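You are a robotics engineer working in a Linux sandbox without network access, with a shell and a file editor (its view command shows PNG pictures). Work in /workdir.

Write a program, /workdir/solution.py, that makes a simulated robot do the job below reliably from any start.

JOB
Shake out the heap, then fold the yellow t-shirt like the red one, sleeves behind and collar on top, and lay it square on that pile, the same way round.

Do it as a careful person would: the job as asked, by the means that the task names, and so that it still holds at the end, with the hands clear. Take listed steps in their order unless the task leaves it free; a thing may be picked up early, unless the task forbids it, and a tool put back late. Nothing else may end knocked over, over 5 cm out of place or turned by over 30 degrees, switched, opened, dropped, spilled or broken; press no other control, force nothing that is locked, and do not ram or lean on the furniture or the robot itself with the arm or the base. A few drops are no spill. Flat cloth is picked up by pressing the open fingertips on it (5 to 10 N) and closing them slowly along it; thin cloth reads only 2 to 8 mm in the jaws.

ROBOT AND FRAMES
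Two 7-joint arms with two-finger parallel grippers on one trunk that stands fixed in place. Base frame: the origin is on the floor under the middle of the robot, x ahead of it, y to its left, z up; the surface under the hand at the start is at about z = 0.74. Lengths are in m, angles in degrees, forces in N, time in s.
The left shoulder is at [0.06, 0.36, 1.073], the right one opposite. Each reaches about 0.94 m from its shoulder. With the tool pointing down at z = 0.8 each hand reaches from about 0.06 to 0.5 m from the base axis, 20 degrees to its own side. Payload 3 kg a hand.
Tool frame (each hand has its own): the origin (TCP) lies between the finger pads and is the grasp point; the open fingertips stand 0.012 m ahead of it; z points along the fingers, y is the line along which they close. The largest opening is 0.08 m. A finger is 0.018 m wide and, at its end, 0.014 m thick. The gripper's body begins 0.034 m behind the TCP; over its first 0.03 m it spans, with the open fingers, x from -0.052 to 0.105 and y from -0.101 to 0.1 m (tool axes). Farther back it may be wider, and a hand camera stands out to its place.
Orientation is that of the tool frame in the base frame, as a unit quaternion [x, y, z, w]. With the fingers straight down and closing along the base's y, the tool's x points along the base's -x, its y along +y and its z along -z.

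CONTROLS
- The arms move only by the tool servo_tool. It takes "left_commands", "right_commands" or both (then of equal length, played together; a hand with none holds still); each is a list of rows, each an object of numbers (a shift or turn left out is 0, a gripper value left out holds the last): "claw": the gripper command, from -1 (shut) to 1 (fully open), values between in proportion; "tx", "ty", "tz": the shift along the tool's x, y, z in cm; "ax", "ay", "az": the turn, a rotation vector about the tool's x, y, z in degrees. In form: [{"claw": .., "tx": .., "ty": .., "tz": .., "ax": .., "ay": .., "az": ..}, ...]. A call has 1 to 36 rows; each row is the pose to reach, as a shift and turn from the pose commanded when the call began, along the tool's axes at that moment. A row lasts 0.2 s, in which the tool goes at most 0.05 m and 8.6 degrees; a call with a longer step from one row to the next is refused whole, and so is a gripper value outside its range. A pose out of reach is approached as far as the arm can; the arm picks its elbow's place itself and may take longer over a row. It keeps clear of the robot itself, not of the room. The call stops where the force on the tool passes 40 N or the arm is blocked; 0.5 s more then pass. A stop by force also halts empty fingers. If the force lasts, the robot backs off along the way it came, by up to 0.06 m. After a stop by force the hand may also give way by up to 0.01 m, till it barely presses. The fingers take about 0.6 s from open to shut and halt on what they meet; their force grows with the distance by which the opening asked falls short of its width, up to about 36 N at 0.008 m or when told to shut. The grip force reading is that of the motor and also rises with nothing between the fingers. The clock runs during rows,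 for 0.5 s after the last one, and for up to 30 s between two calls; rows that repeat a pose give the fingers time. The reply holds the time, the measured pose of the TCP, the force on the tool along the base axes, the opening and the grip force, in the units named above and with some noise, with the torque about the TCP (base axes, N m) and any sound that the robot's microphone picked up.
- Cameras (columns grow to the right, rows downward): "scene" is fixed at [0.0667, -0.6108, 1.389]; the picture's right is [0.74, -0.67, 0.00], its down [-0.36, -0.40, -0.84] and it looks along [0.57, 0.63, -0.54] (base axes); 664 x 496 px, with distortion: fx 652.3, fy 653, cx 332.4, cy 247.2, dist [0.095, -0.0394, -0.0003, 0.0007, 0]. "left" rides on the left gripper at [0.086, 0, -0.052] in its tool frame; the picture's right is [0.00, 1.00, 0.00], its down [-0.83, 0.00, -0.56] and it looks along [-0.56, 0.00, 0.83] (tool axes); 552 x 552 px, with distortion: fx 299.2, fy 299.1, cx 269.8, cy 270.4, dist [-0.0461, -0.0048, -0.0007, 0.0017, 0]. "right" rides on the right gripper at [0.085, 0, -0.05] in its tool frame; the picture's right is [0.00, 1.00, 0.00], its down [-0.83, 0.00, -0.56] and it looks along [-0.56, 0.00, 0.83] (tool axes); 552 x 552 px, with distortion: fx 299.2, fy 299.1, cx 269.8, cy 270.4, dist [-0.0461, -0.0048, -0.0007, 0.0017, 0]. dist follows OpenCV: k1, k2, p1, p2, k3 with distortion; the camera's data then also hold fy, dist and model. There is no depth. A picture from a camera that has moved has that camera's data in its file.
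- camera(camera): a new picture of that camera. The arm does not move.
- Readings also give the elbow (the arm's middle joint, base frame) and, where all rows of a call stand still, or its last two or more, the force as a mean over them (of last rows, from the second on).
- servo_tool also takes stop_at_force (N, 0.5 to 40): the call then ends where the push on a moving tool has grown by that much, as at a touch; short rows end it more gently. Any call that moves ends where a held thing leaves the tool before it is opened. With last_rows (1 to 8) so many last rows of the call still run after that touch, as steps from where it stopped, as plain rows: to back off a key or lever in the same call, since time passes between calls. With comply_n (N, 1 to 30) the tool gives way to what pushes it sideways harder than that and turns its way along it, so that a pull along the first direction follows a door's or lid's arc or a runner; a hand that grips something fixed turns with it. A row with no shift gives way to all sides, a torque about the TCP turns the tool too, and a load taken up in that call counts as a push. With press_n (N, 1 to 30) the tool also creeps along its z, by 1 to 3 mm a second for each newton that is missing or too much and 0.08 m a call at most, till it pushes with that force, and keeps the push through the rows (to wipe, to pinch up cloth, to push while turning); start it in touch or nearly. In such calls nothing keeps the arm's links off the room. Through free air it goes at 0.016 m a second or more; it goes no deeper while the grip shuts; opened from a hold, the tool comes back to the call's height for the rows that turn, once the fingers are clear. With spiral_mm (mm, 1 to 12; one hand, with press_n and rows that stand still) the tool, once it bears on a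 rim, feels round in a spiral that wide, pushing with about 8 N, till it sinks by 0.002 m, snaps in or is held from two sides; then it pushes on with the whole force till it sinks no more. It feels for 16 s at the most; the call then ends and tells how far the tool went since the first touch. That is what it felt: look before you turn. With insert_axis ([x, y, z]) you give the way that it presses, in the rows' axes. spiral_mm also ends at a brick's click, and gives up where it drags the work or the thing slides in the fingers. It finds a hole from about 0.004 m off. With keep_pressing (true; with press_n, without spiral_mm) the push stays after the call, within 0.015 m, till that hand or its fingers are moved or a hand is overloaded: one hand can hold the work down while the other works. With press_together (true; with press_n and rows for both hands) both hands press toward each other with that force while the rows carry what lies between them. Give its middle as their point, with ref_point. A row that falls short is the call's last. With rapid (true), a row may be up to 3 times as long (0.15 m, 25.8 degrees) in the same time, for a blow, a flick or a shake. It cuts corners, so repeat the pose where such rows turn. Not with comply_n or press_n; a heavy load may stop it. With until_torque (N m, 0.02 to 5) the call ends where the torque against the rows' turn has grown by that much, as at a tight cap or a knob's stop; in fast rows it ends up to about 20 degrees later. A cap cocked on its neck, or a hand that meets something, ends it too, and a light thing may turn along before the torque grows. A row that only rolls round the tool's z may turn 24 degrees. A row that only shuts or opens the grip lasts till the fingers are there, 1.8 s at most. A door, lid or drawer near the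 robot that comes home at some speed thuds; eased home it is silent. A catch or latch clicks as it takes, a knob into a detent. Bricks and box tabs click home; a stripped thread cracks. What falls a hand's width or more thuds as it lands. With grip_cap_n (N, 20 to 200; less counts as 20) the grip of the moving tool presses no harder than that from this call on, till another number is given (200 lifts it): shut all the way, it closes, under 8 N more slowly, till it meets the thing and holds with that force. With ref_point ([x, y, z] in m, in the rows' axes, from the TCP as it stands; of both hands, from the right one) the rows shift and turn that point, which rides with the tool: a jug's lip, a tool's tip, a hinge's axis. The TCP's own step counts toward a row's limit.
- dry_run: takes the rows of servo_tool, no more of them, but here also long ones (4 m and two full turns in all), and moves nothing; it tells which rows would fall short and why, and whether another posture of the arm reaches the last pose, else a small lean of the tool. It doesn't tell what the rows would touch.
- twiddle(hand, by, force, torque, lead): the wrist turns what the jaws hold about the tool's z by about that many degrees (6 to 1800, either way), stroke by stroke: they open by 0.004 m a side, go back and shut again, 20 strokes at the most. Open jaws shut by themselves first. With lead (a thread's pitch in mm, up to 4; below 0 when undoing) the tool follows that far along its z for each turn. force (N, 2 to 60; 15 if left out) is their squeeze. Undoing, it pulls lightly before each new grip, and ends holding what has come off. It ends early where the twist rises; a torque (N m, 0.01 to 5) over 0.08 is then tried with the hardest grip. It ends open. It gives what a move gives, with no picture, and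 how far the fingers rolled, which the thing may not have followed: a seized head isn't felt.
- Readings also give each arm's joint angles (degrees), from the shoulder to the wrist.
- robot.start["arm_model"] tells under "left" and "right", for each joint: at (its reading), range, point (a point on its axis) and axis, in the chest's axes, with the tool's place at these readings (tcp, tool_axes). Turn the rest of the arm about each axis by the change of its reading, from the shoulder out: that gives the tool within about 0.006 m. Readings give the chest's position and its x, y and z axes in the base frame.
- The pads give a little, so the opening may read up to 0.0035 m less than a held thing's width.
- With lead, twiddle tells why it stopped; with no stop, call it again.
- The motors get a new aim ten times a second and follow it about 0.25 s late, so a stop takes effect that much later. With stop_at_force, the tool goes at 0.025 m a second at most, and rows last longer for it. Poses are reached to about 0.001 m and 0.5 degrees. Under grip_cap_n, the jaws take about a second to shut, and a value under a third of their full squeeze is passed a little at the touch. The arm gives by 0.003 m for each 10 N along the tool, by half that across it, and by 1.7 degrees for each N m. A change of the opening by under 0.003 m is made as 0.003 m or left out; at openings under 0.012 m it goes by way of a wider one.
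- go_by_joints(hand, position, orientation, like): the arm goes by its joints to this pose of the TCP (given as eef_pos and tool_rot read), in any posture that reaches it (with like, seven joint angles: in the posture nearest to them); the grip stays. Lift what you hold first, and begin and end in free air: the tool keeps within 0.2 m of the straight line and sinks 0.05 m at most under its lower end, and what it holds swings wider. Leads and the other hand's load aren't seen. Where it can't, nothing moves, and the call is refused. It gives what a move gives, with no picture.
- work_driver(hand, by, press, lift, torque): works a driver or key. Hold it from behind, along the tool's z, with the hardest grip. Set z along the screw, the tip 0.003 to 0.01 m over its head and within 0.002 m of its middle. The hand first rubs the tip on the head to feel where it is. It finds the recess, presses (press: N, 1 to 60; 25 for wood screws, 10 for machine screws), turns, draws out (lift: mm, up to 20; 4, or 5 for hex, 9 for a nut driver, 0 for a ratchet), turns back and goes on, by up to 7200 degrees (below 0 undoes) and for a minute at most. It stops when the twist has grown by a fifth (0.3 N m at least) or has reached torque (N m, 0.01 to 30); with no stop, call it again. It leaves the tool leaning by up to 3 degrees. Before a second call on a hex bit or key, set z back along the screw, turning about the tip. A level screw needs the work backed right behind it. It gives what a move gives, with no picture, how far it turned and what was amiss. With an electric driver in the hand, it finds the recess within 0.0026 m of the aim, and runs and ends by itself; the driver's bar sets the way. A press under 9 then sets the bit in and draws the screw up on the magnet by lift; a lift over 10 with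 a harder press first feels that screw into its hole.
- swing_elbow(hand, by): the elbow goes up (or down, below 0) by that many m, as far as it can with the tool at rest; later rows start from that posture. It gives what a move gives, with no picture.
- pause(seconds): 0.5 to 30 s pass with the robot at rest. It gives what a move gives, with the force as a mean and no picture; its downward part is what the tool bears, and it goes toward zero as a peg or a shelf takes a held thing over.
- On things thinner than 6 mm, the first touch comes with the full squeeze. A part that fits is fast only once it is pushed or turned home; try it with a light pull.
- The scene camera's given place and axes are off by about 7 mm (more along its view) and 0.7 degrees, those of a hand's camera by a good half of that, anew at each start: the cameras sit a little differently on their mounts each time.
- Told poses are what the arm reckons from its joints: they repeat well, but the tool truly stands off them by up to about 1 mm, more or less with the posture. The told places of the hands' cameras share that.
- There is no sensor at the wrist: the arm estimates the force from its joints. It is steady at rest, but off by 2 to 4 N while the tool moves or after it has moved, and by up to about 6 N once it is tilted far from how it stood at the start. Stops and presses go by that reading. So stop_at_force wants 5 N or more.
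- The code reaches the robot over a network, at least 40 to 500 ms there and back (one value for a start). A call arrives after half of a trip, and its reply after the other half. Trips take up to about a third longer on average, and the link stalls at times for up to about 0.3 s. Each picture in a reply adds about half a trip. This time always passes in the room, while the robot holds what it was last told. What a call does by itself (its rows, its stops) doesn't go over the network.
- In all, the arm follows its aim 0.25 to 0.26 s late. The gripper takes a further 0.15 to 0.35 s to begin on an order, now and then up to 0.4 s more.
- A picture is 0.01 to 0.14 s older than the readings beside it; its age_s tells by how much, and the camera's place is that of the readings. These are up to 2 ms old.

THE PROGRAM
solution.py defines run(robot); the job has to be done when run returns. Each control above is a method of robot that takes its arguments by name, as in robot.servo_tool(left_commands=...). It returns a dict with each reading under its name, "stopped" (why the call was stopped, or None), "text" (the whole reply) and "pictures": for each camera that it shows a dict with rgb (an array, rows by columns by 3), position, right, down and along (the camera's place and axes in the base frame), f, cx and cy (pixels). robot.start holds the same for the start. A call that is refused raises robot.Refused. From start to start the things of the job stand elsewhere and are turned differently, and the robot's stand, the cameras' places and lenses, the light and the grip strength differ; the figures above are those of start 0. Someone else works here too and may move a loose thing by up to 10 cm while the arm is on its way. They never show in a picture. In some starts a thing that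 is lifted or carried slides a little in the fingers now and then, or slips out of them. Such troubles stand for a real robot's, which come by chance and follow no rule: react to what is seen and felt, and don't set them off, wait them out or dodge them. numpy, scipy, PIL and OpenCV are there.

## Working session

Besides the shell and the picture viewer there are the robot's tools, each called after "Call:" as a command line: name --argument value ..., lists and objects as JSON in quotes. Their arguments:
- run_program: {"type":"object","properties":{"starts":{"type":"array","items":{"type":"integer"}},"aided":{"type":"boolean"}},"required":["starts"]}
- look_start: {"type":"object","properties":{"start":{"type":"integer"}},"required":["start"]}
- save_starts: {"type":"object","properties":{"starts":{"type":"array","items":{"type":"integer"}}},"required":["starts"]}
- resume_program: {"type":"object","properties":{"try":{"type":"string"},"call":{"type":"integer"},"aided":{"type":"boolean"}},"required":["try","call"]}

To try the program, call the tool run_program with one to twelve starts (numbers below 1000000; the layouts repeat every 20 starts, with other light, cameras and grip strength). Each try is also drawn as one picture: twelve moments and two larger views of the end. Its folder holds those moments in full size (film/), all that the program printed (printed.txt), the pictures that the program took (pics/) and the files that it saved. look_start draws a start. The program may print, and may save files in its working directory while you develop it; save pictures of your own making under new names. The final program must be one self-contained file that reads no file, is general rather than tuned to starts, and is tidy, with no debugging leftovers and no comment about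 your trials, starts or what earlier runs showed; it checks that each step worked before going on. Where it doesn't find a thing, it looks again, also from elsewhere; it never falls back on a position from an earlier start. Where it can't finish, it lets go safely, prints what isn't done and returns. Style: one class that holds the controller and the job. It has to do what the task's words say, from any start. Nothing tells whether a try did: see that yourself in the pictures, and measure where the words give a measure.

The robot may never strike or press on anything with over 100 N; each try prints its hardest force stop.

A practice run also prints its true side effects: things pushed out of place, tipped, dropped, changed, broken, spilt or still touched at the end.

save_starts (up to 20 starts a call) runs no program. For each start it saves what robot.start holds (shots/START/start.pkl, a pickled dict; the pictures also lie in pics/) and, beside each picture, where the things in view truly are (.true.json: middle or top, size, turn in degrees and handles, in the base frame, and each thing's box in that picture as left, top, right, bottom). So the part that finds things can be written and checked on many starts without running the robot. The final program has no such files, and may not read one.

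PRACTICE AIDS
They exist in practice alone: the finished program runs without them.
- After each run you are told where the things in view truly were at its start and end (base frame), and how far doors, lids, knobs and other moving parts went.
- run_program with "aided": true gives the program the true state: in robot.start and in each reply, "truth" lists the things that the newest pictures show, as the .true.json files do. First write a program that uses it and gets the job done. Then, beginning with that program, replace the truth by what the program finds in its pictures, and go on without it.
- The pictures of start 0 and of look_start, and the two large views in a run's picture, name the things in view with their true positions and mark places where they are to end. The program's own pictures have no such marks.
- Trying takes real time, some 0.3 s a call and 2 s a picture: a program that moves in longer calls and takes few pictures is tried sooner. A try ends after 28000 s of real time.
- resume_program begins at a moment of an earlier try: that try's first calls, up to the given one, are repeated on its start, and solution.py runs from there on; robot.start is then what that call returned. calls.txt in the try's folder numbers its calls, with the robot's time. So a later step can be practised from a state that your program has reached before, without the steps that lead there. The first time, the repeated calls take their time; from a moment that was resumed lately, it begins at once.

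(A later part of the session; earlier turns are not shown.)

View /workdir/pics/all_scene.png

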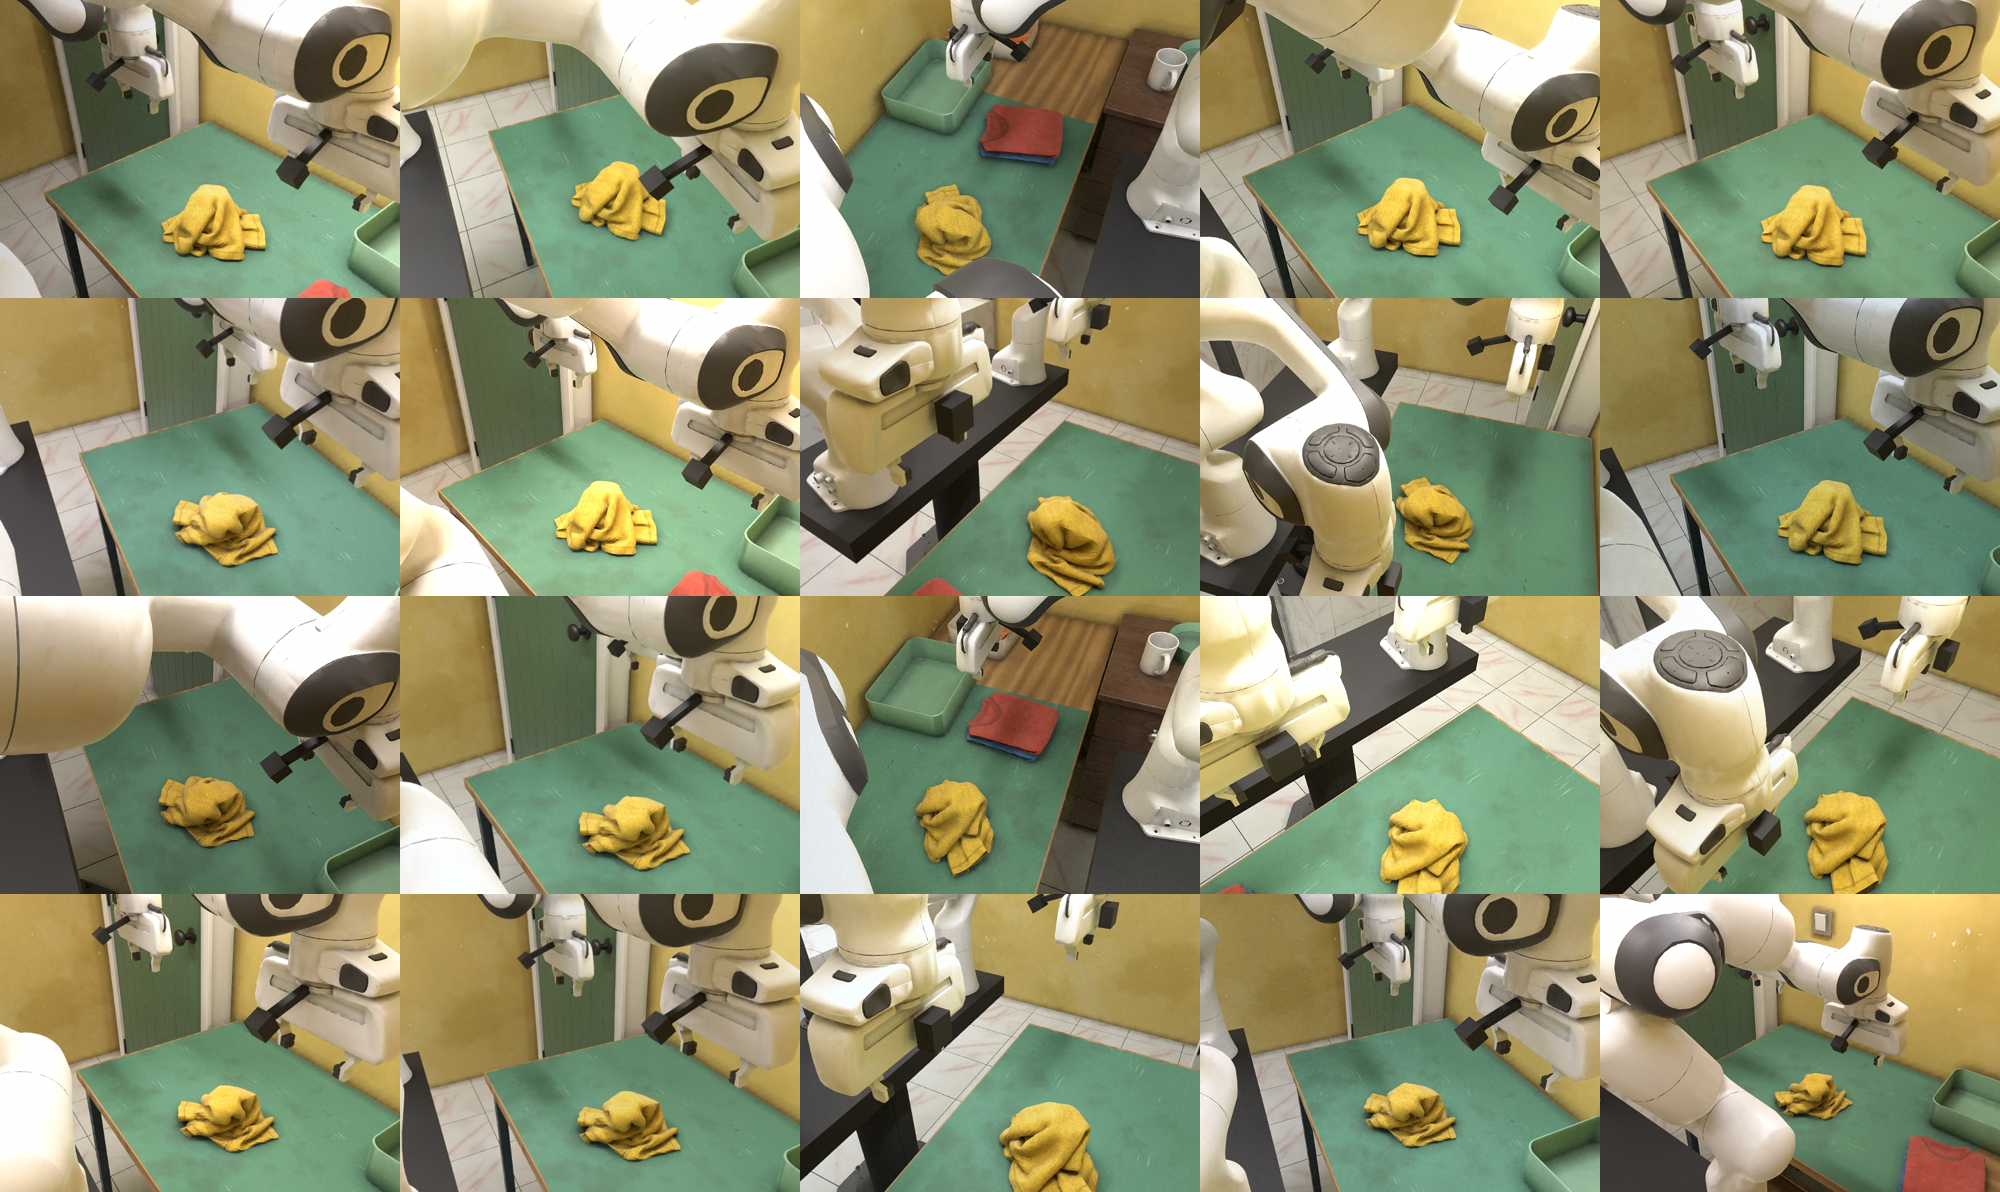

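View /workdir/pics/all_right.png

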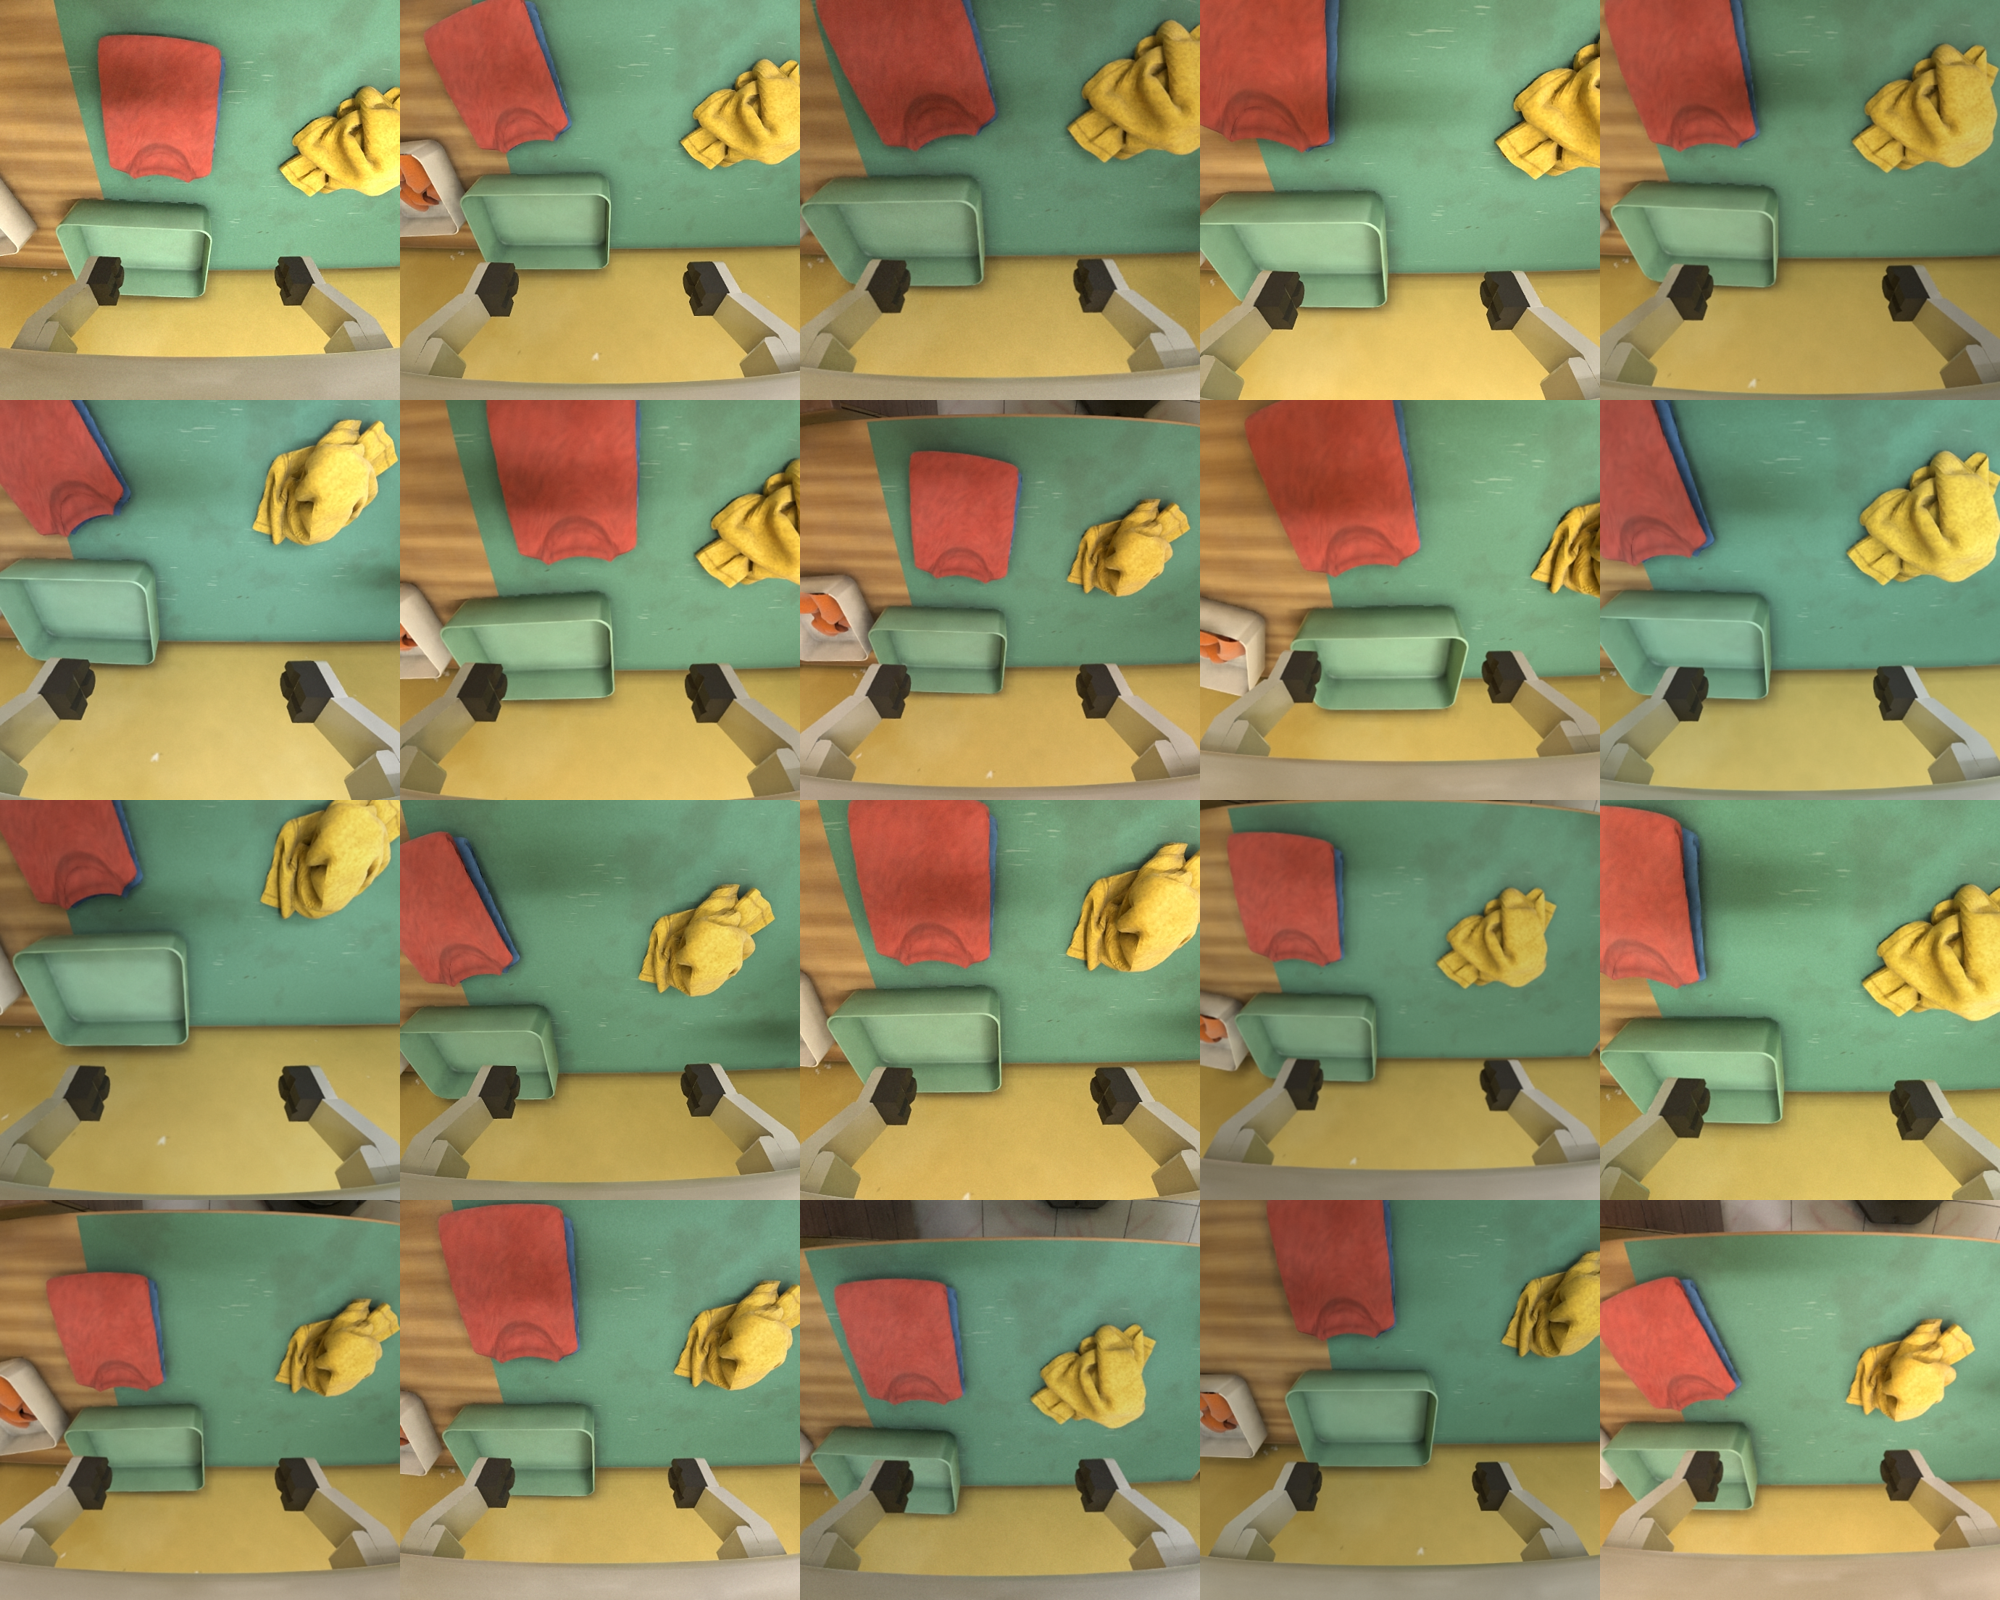

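View /workdir/pics/all_left.png

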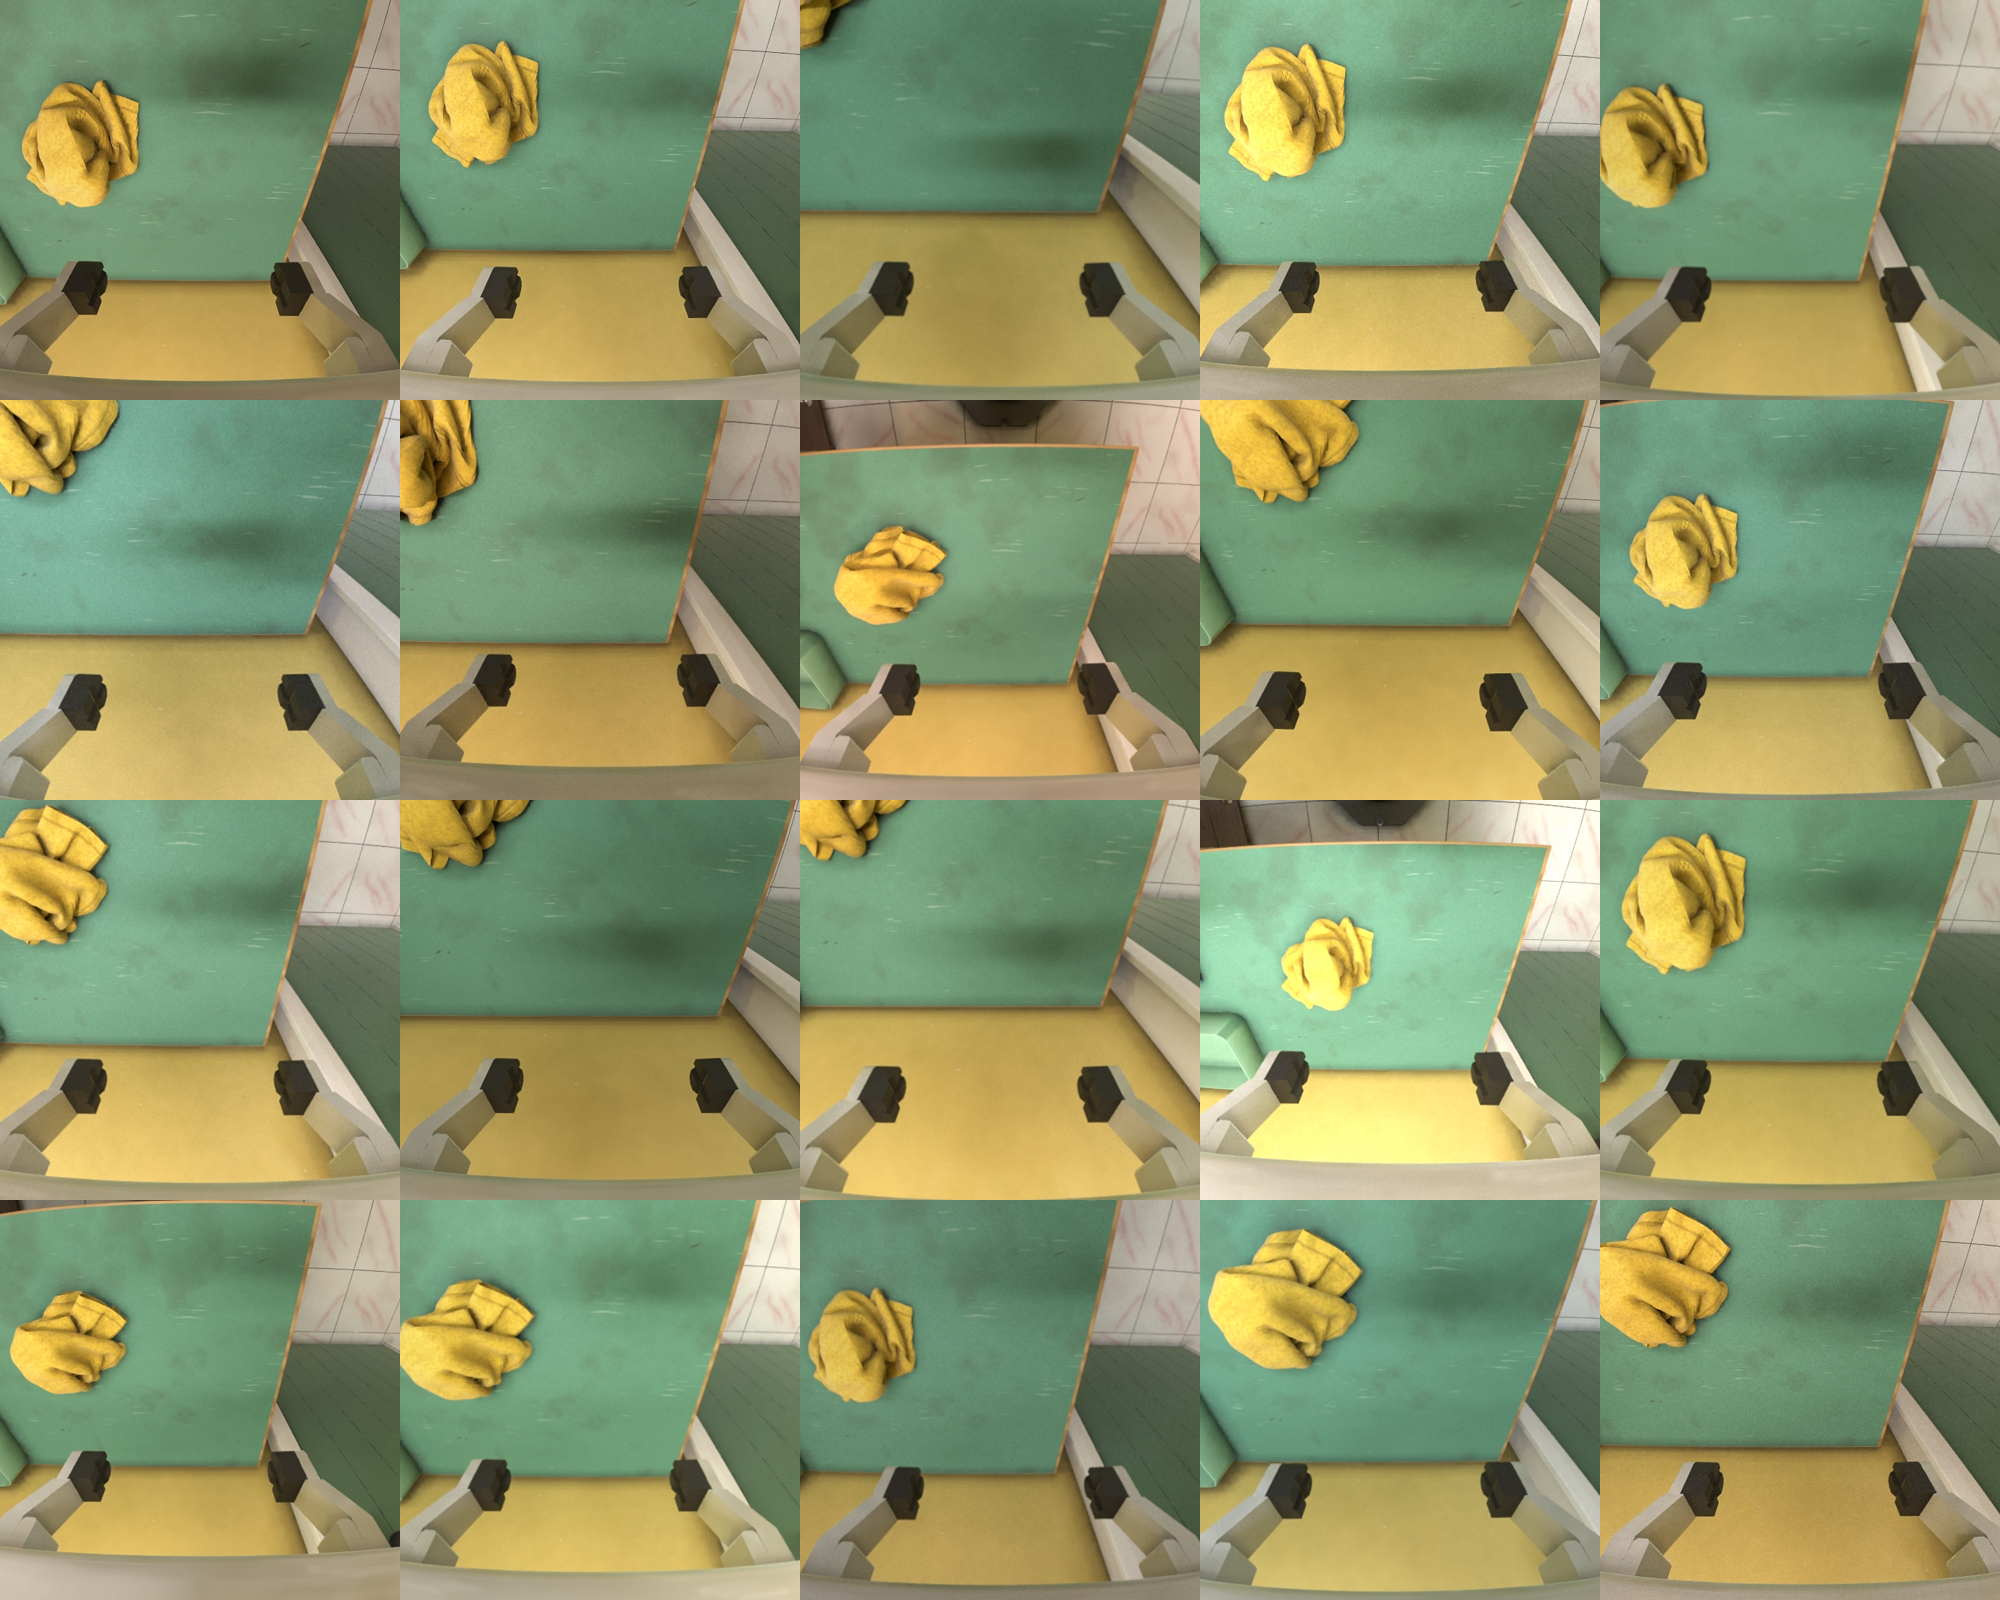

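```bash
mkdir -p /workdir/dev && cd /workdir && cat > dev/geo.py <<'EOF'
import numpy as np, cv2, pickle, json
from PIL import Image
def project(p, P):
    P=np.asarray(P,float)
    d=P-np.asarray(p['position'])
    x=d@np.asarray(p['right']); y=d@np.asarray(p['down']); z=d@np.asarray(p['along'])
    z=np.where(z>1e-3,z,np.nan)
    x=x/z;y=y/z
    k1,k2,p1,p2,k3=p.get('dist',[0]*5)
    r2=x*x+y*y
    s=1+k1*r2+k2*r2*r2+k3*r2**3
    xd=x*s+2*p1*x*y+p2*(r2+2*x*x); yd=y*s+p1*(r2+2*y*y)+2*p2*x*y
    u=p['f']*xd+p['cx']; v=p.get('fy',p['f'])*yd+p['cy']
    bad=~(r2<2.5)
    return np.where(bad,-1,u),np.where(bad,-1,v)
def ortho(p,z=0.74,xr=(0.1,1.0),yr=(-0.9,0.6),res=0.001):
    xs=np.arange(xr[1],xr[0],-res); ys=np.arange(yr[1],yr[0],-res)
    X,Y=np.meshgrid(xs,ys,indexing='ij')
    u,v=project(p,np.stack([X,Y,np.full_like(X,z)],-1))
    return cv2.remap(p['rgb'],u.astype('f4'),v.astype('f4'),cv2.INTER_CUBIC)
def grid(im,xr,yr,res,step=0.1):
    im=im.copy()
    for x in np.arange(np.ceil(xr[0]/step)*step,xr[1],step):
        r=int(round((xr[1]-x)/res)); cv2.line(im,(0,r),(im.shape[1],r),(255,255,255),1) if False else None
        cv2.putText(im,f'{x:.1f}',(2,r+4),0,0.4,(255,255,255),1)
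        for y in np.arange(np.ceil(yr[0]/step)*step,yr[1],step):
            c=int(round((yr[1]-y)/res)); cv2.drawMarker(im,(c,r),(255,255,255),cv2.MARKER_CROSS,5)
    for y in np.arange(np.ceil(yr[0]/step)*step,yr[1],step):
        c=int(round((yr[1]-y)/res)); cv2.putText(im,f'{y:.1f}',(c-12,12),0,0.4,(255,255,255),1)
    return im
def load(path):
    p=json.load(open(path.replace('.png','.json')))
    p['rgb']=np.array(Image.open(path).convert('RGB'))
    return p
EOF
python3 -c "
import sys; sys.path.insert(0,'dev')
from geo import *
out=[]
for i in [13,7]:
    d=pickle.load(open(f'shots/{i}/start.pkl','rb'))
    a=ortho(d['pictures']['left']); b=ortho(d['pictures']['right'])
    a[:,750:]=b[:,750:]
    out.append(grid(a,(0.1,1.0),(-0.9,0.6),0.001))
Image.fromarray(np.vstack(out)).save('pics/o.png')
for i in range(20):
    d=pickle.load(open(f'shots/{i}/start.pkl','rb'))
    print(i,d['left_eef_pos'],d['right_eef_pos'],d['chest position'],d['pictures']['scene']['position'],d['pictures']['left']['f'],d['pictures']['left']['rgb'].shape,d['pictures']['right']['f'],d['arm_model']['left']['point'][0])
"
```

```text
0 [0.4826, 0.0492, 1.0286] [0.483, -0.406, 1.0598] [-0.0002, -0.0001, 1.073] [ 0.0667 -0.6108  1.389 ] 299.2 (552, 552, 3) 299.2 [0.06, 0.36, 0.0]
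1 [0.5367, 0.1109, 1.0833] [0.5117, -0.3643, 1.1099] [-0.0001, -0.0001, 1.073] [ 0.2421 -0.5928  1.5065] 299.2 (552, 552, 3) 299.2 [0.06, 0.36, 0.0]
2 [0.6729, 0.1285, 1.0055] [0.508, -0.316, 1.0407] [-0.0, -0.0, 1.073] [0.2008 0.2803 1.5585] 299.2 (552, 552, 3) 299.2 [0.06, 0.36, 0.0]
3 [0.4835, 0.0392, 1.0404] [0.5001, -0.3951, 1.0073] [0.0001, 0.0, 1.0732] [ 0.0738 -0.5913  1.4349] 299.2 (552, 552, 3) 299.2 [0.06, 0.36, 0.0]
4 [0.4814, 0.0597, 1.0325] [0.5305, -0.3936, 1.0651] [0.0001, -0.0001, 1.073] [ 0.1176 -0.6344  1.4153] 299.2 (552, 552, 3) 299.2 [0.06, 0.36, 0.0]
5 [0.6164, 0.0406, 1.0163] [0.5011, -0.3553, 1.0997] [-0.0002, -0.0, 1.0728] [ 0.1699 -0.6382  1.4255] 299.2 (552, 552, 3) 299.2 [0.06, 0.36, 0.0]
6 [0.575, 0.1152, 1.0167] [0.4598, -0.4132, 1.0388] [0.0, -0.0, 1.0733] [ 0.0057 -0.6254  1.3872] 299.2 (552, 552, 3) 299.2 [0.06, 0.36, 0.0]
7 [0.4082, -0.042, 1.066] [0.4456, -0.5061, 1.1025] [0.0001, -0.0001, 1.0731] [ 0.7314 -0.7552  1.382 ] 299.2 (552, 552, 3) 299.2 [0.06, 0.36, 0.0]
8 [0.5928, -0.0436, 1.0702] [0.4447, -0.531, 1.0125] [0.0001, -0.0001, 1.073] [ 0.5706 -0.7433  1.5433] 299.2 (552, 552, 3) 299.2 [0.06, 0.36, 0.0]
9 [0.4061, 0.0595, 1.0557] [0.4743, -0.3366, 1.0344] [0.0, -0.0001, 1.0728] [ 0.0825 -0.6202  1.3511] 299.2 (552, 552, 3) 299.2 [0.06, 0.36, 0.0]
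10 [0.5191, 0.1424, 1.0677] [0.5549, -0.3144, 1.1025] [0.0003, -0.0001, 1.0729] [ 0.259  -0.5456  1.541 ] 299.2 (552, 552, 3) 299.2 [0.06, 0.36, 0.0]
11 [0.6452, 0.0243, 1.0312] [0.4272, -0.3339, 1.0597] [-0.0001, 0.0, 1.073] [ 0.0432 -0.618   1.3415] 299.2 (552, 552, 3) 299.2 [0.06, 0.36, 0.0]
12 [0.6522, 0.0424, 1.0517] [0.4767, -0.3687, 1.0462] [0.0, 0.0, 1.073] [0.2253 0.227  1.5531] 299.2 (552, 552, 3) 299.2 [0.06, 0.36, 0.0]
13 [0.4057, 0.0614, 1.1113] [0.4675, -0.2827, 1.1106] [-0.0002, -0.0001, 1.0731] [ 0.7695 -0.3563  1.476 ] 299.2 (552, 552, 3) 299.2 [0.06, 0.36, 0.0]
14 [0.4833, 0.0396, 1.0416] [0.4366, -0.3508, 1.0055] [-0.0001, -0.0, 1.073] [ 0.6505 -0.5129  1.4634] 299.2 (552, 552, 3) 299.2 [0.06, 0.36, 0.0]
15 [0.4088, 0.0372, 1.0836] [0.3982, -0.4724, 1.0967] [0.0, -0.0002, 1.073] [ 0.0462 -0.7501  1.355 ] 299.2 (552, 552, 3) 299.2 [0.06, 0.36, 0.0]
16 [0.4818, 0.0585, 1.0368] [0.4849, -0.4073, 1.0632] [0.0, 0.0001, 1.0729] [ 0.145  -0.7344  1.3065] 299.2 (552, 552, 3) 299.2 [0.06, 0.36, 0.0]
17 [0.5246, 0.1076, 1.0586] [0.4615, -0.3193, 1.0558] [-0.0001, 0.0, 1.0729] [ 0.7269 -0.5951  1.3554] 299.2 (552, 552, 3) 299.2 [0.06, 0.36, 0.0]
18 [0.485, 0.0119, 1.0386] [0.4863, -0.4663, 1.1083] [0.0002, 0.0, 1.073] [ 0.1564 -0.7933  1.4045] 299.2 (552, 552, 3) 299.2 [0.06, 0.36, 0.0]
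19 [0.5665, 0.0162, 1.066] [0.4186, -0.4019, 1.051] [0.0003, 0.0001, 1.073] [-0.2713 -0.7604  1.5222] 299.2 (552, 552, 3) 299.2 [0.06, 0.36, 0.0]
```

View /workdir/pics/o.png

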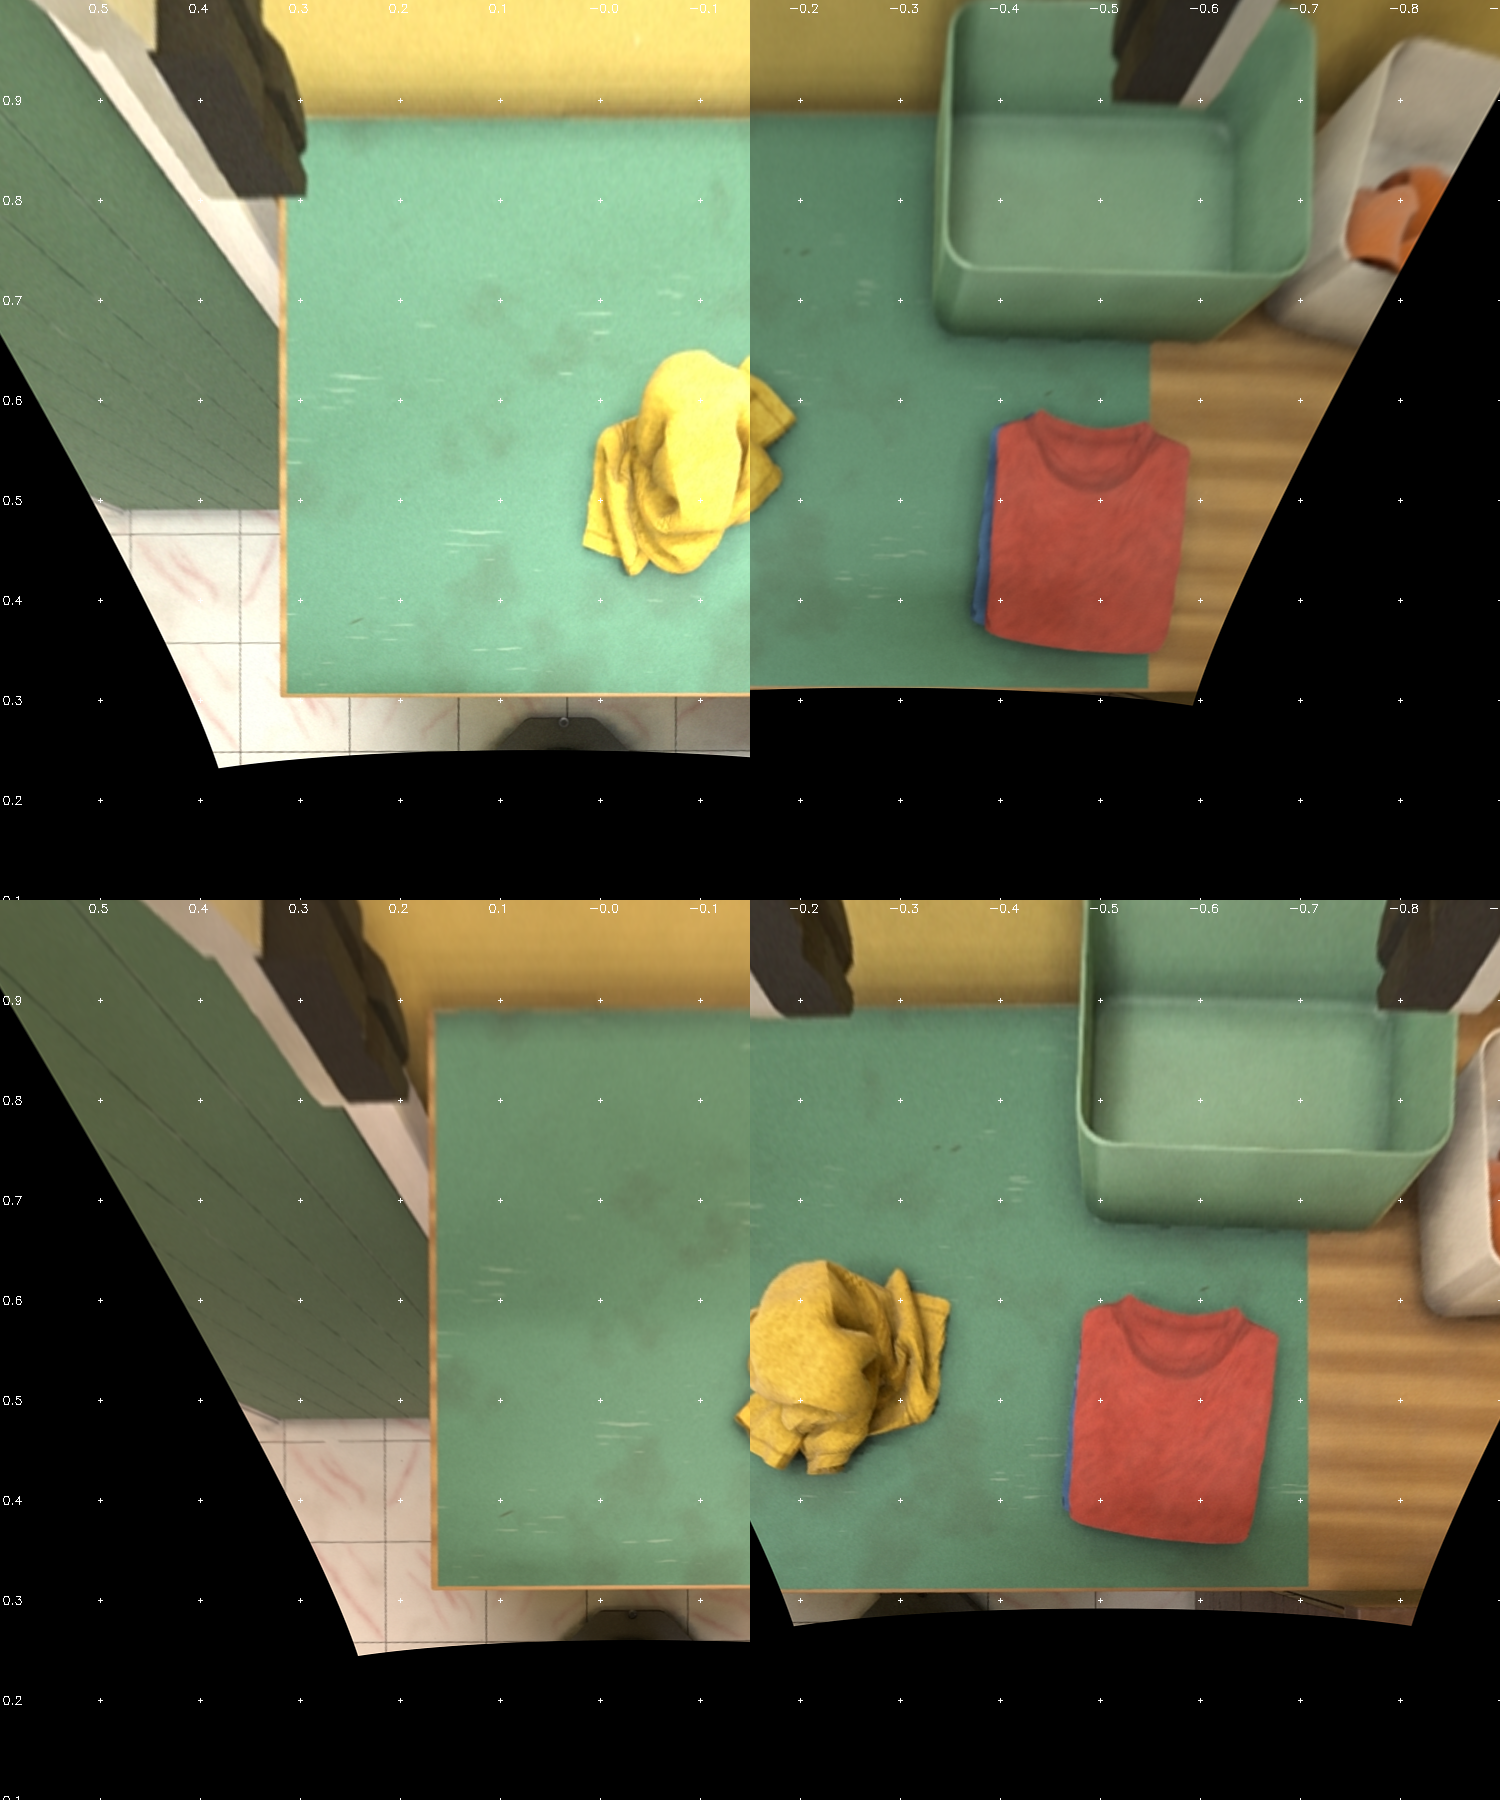

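```bash
cd /workdir && cat > dev/lib.py <<'EOF'
import time, pickle
import numpy as np, cv2
from scipy.spatial.transform import Rotation as Rot, Slerp
TABLE=0.74
def down(yaw=0,tilt=0,roll=0):
    """yaw 0: closing along base y, camera toward the robot. tilt>0: fingers lean forward (away from the camera side)."""
    return Rot.from_euler('z',yaw,degrees=True)*Rot.from_euler('y',-tilt,degrees=True)*Rot.from_euler('x',roll,degrees=True)*Rot.from_quat([0,1,0,0])
class Dev:
    def __init__(s,robot):
        s.r=robot; s.last=robot.start; s.t0=time.time(); s.truth=robot.start.get('truth')
    def pose(s,h): return np.array(s.last[h+'_eef_pos']),Rot.from_quat(s.last[h+'_tool_rot'])
    def note(s,rep,tag=''):
        s.last={**s.last,**rep}
        if rep.get('truth'): s.truth=rep['truth']
        print(f"[{tag}] t={rep.get('time')} real={time.time()-s.t0:.1f} stop={rep.get('stopped')} pics={list(rep.get('pictures',{}))}",
              *[f"{h[0]}:{np.round(s.last[h+'_eef_pos'],3).tolist()} F{s.last[h+'_contact_force']} g{s.last[h+'_finger_gap']}" for h in('left','right')])
        return rep
    def rows(s,h,path):
        p0,R0=s.pose(h); out=[]
        for p,R,c in path:
            t=R0.inv().apply(np.asarray(p)-p0)*100; a=(R0.inv()*R).as_rotvec(degrees=True)
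            d=dict(zip(('tx','ty','tz','ax','ay','az'),map(float,[*t,*a])))
            if c is not None: d['claw']=float(c)
            out.append(d)
        return out
    def play(s,paths,tag='',**kw):
        n=max(len(p) for p in paths.values())
        for i in range(0,n,36):
            a={h+'_commands':s.rows(h,[p[min(k,len(p)-1)] for k in range(i,min(n,i+36))]) for h,p in paths.items()}
            rep=s.note(s.r.servo_tool(**a,**kw),tag)
            if rep['stopped']: break
        return rep
    def line(s,goals,step=0.045,turn=8.0):
        """goals: hand -> list of (p,R,claw) waypoints (equal count)"""
        cur={h:s.pose(h) for h in goals}; paths={h:[] for h in goals}
        for k in range(max(len(g) for g in goals.values())):
            seg={}
            for h,g in goals.items():
                p,R,c=g[min(k,len(g)-1)]
                seg[h]=(cur[h][0] if p is None else np.array(p,float),cur[h][1] if R is None else R,c)
            n=max(1,*[int(np.ceil(max(np.linalg.norm(seg[h][0]-cur[h][0])/step,np.degrees((cur[h][1].inv()*seg[h][1]).magnitude())/turn))) for h in goals])
            for h in goals:
                rv=(cur[h][1].inv()*seg[h][1]).as_rotvec()
                for i in range(1,n+1):
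                    paths[h].append((cur[h][0]+(seg[h][0]-cur[h][0])*i/n,cur[h][1]*Rot.from_rotvec(rv*i/n),seg[h][2]))
                cur[h]=seg[h][:2]
        return paths
    def go(s,tag='',step=0.045,turn=8.0,kw={},**goals):
        goals={h:(g if isinstance(g,list) else [g]) for h,g in goals.items()}
        return s.play(s.line(goals,step,turn),tag,**kw)
    def cam(s,c):
        rep=s.r.camera(camera=c); s.note(rep,'cam '+c); s.shirt(); return rep['pictures'][c]
    def shirt(s):
        for o in (s.truth or []):
            if 'yellow' in o['name']:
                print('   truth',{k:v for k,v in o.items() if k not in('name','box')}); return o
EOF
cat > dev/mk.sh <<'EOF'
#!/bin/bash
cat /workdir/dev/lib.py - > /workdir/solution.py
EOF
chmod +x dev/mk.sh
dev/mk.sh <<'EOF'
def run(robot):
    d=Dev(robot); print(robot.start.get('truth'))
    print([m for m in dir(robot) if not m.startswith('_')])
    c=np.array([0.53,-0.13])
    rep=d.go('above',left=([*c,0.92],down(0),1),right=([0.40,-0.50,1.1],down(0),1))
    print(rep['text'], rep.keys())
    d.go('down',left=([*c,0.80],None,1))
    rep=d.go('shut',left=(None,None,-1))
    d.go('lift',left=([0.52,-0.05,1.35],down(0,30),-1),right=([0.45,-0.50,1.15],down(90,40),1))
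    d.cam('scene'); d.cam('right'); d.cam('left')
    d.note(robot.pause(seconds=5),'pause')
    d.cam('right')
EOF
```

```text
(no output)
```

Call:
run_program --starts '[0]' --aided true

```text
start 0: the program ran to its end; ended at 16 s after 9 calls; force stops 0; side effects: child tee is still touched; picture: runs/003_start0/film.png
truly, at the start (base frame, m): yellow t-shirt middle [0.53, -0.13, 0.772], its own corners (two of the hem, then the upper outer ends) [[0.451, -0.135, 0.741], [0.523, -0.126, 0.741], [0.58, -0.229, 0.741], [0.475, -0.054, 0.741]], the middle of its top edge [0.614, -0.152, 0.745], 20% lying open; folded red t-shirt middle [0.483, -0.464, 0.771], turned -95.0 degrees; folded blue t-shirt middle [0.493, -0.466, 0.75], turned -98.0 degrees; green washing tub middle [0.77, -0.53, 0.782], turned -93.0 degrees
truly, at the end (base frame, m): yellow t-shirt middle [0.535, -0.045, 1.278], its own corners (two of the hem, then the upper outer ends) [[0.49, -0.078, 1.198], [0.53, -0.044, 1.248], [0.633, -0.071, 1.235], [0.471, -0.039, 1.089]], the middle of its top edge [0.64, -0.02, 1.263], 12% lying open; folded red t-shirt middle [0.483, -0.464, 0.771], turned -95.0 degrees; folded blue t-shirt middle [0.493, -0.466, 0.75], turned -98.0 degrees; light switch rocker middle [0.883, 0.1, 1.193], turned to 7.0 degrees (shut -7.0, open 7.0)
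truly, parts that move: light switch rocker turns from -7 (shut) to 7 (open) degrees: 7 at the start, 7 to 7 on the way, 7 at the end
ictures'])
[down] t=4.2 real=14.1 stop=None pics=[] l:[0.529, -0.131, 0.8] F[-0.8, 0.9, 0.7] g0.08 r:[0.401, -0.499, 1.1] F[-0.4, -1.1, -0.4] g0.08
[shut] t=6.5 real=34.0 stop=None pics=[] l:[0.529, -0.131, 0.799] F[0.1, 1.9, 1.1] g0.0086 r:[0.401, -0.499, 1.1] F[-0.4, -0.7, -0.4] g0.08
[lift] t=10.4 real=66.9 stop=None pics=[] l:[0.521, -0.048, 1.35] F[-1.3, 1.5, -1.0] g0.0086 r:[0.448, -0.501, 1.15] F[-2.5, 1.0, -1.7] g0.08
[cam scene] t=None real=68.5 stop=None pics=['scene'] l:[0.521, -0.048, 1.35] F[-1.3, 1.5, -1.0] g0.0086 r:[0.448, -0.501, 1.15] F[-2.5, 1.0, -1.7] g0.08
   truth {'centre': [0.535, -0.045, 1.278], 'corners': [[0.449, -0.044, 1.106], [0.436, -0.077, 1.176], [0.644, -0.077, 1.242], [0.642, -0.02, 1.272]], 'top_z': 1.392, 'own_corners': [[0.489, -0.077, 1.198], [0.53, -0.044, 1.248], [0.633, -0.07, 1.235], [0.471, -0.039, 1.09]], 'lies_open': 0.12, 'neck': [0.64, -0.02, 1.263]}
[cam right] t=None real=70.4 stop=None pics=['right'] l:[0.521, -0.048, 1.35] F[-1.3, 1.5, -1.0] g0.0086 r:[0.448, -0.501, 1.15] F[-2.5, 1.0, -1.7] g0.08
   truth {'centre': [0.535, -0.045, 1.278], 'corners': [[0.449, -0.044, 1.106], [0.436, -0.078, 1.176], [0.644, -0.078, 1.243], [0.641, -0.02, 1.272]], 'top_z': 1.392, 'own_corners': [[0.489, -0.077, 1.198], [0.53, -0.044, 1.248], [0.633, -0.071, 1.235], [0.471, -0.04, 1.089]], 'lies_open': 0.13, 'neck': [0.639, -0.02, 1.262]}
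[cam left] t=None real=71.9 stop=None pics=['left'] l:[0.521, -0.048, 1.35] F[-1.3, 1.5, -1.0] g0.0086 r:[0.448, -0.501, 1.15] F[-2.5, 1.0, -1.7] g0.08
   truth {'centre': [0.535, -0.045, 1.278], 'corners': [[0.449, -0.045, 1.106], [0.438, -0.079, 1.176], [0.644, -0.078, 1.243], [0.641, -0.02, 1.272]], 'top_z': 1.392, 'own_corners': [[0.49, -0.078, 1.198], [0.53, -0.045, 1.248], [0.633, -0.072, 1.235], [0.471, -0.04, 1.089]], 'lies_open': 0.12, 'neck': [0.639, -0.02, 1.262]}
[pause] t=16.2 real=106.5 stop=None pics=[] l:[0.521, -0.048, 1.35] F[-1.2, 1.5, -1.0] g0.0086 r:[0.449, -0.501, 1.15] F[-2.6, 1.2, -1.7] g0.08
[cam right] t=None real=108.6 stop=None pics=['right'] l:[0.521, -0.048, 1.35] F[-1.2, 1.5, -1.0] g0.0086 r:[0.449, -0.501, 1.15] F[-2.6, 1.2, -1.7] g0.08
   truth {'centre': [0.535, -0.045, 1.278], 'corners': [[0.45, -0.044, 1.106], [0.439, -0.079, 1.176], [0.644, -0.078, 1.243], [0.642, -0.02, 1.272]], 'top_z': 1.391, 'own_corners': [[0.49, -0.078, 1.198], [0.53, -0.044, 1.248], [0.633, -0.071, 1.235], [0.471, -0.039, 1.089]], 'lies_open': 0.12, 'neck': [0.64, -0.02, 1.263]}
```

```bash
cd /workdir; ls runs runs/*
```

```text
runs:
002_start1
003_start0

runs/002_start1:
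pics

runs/003_start0:
calls.txt
film
film.png
pics
printed.txt
solution.py
```

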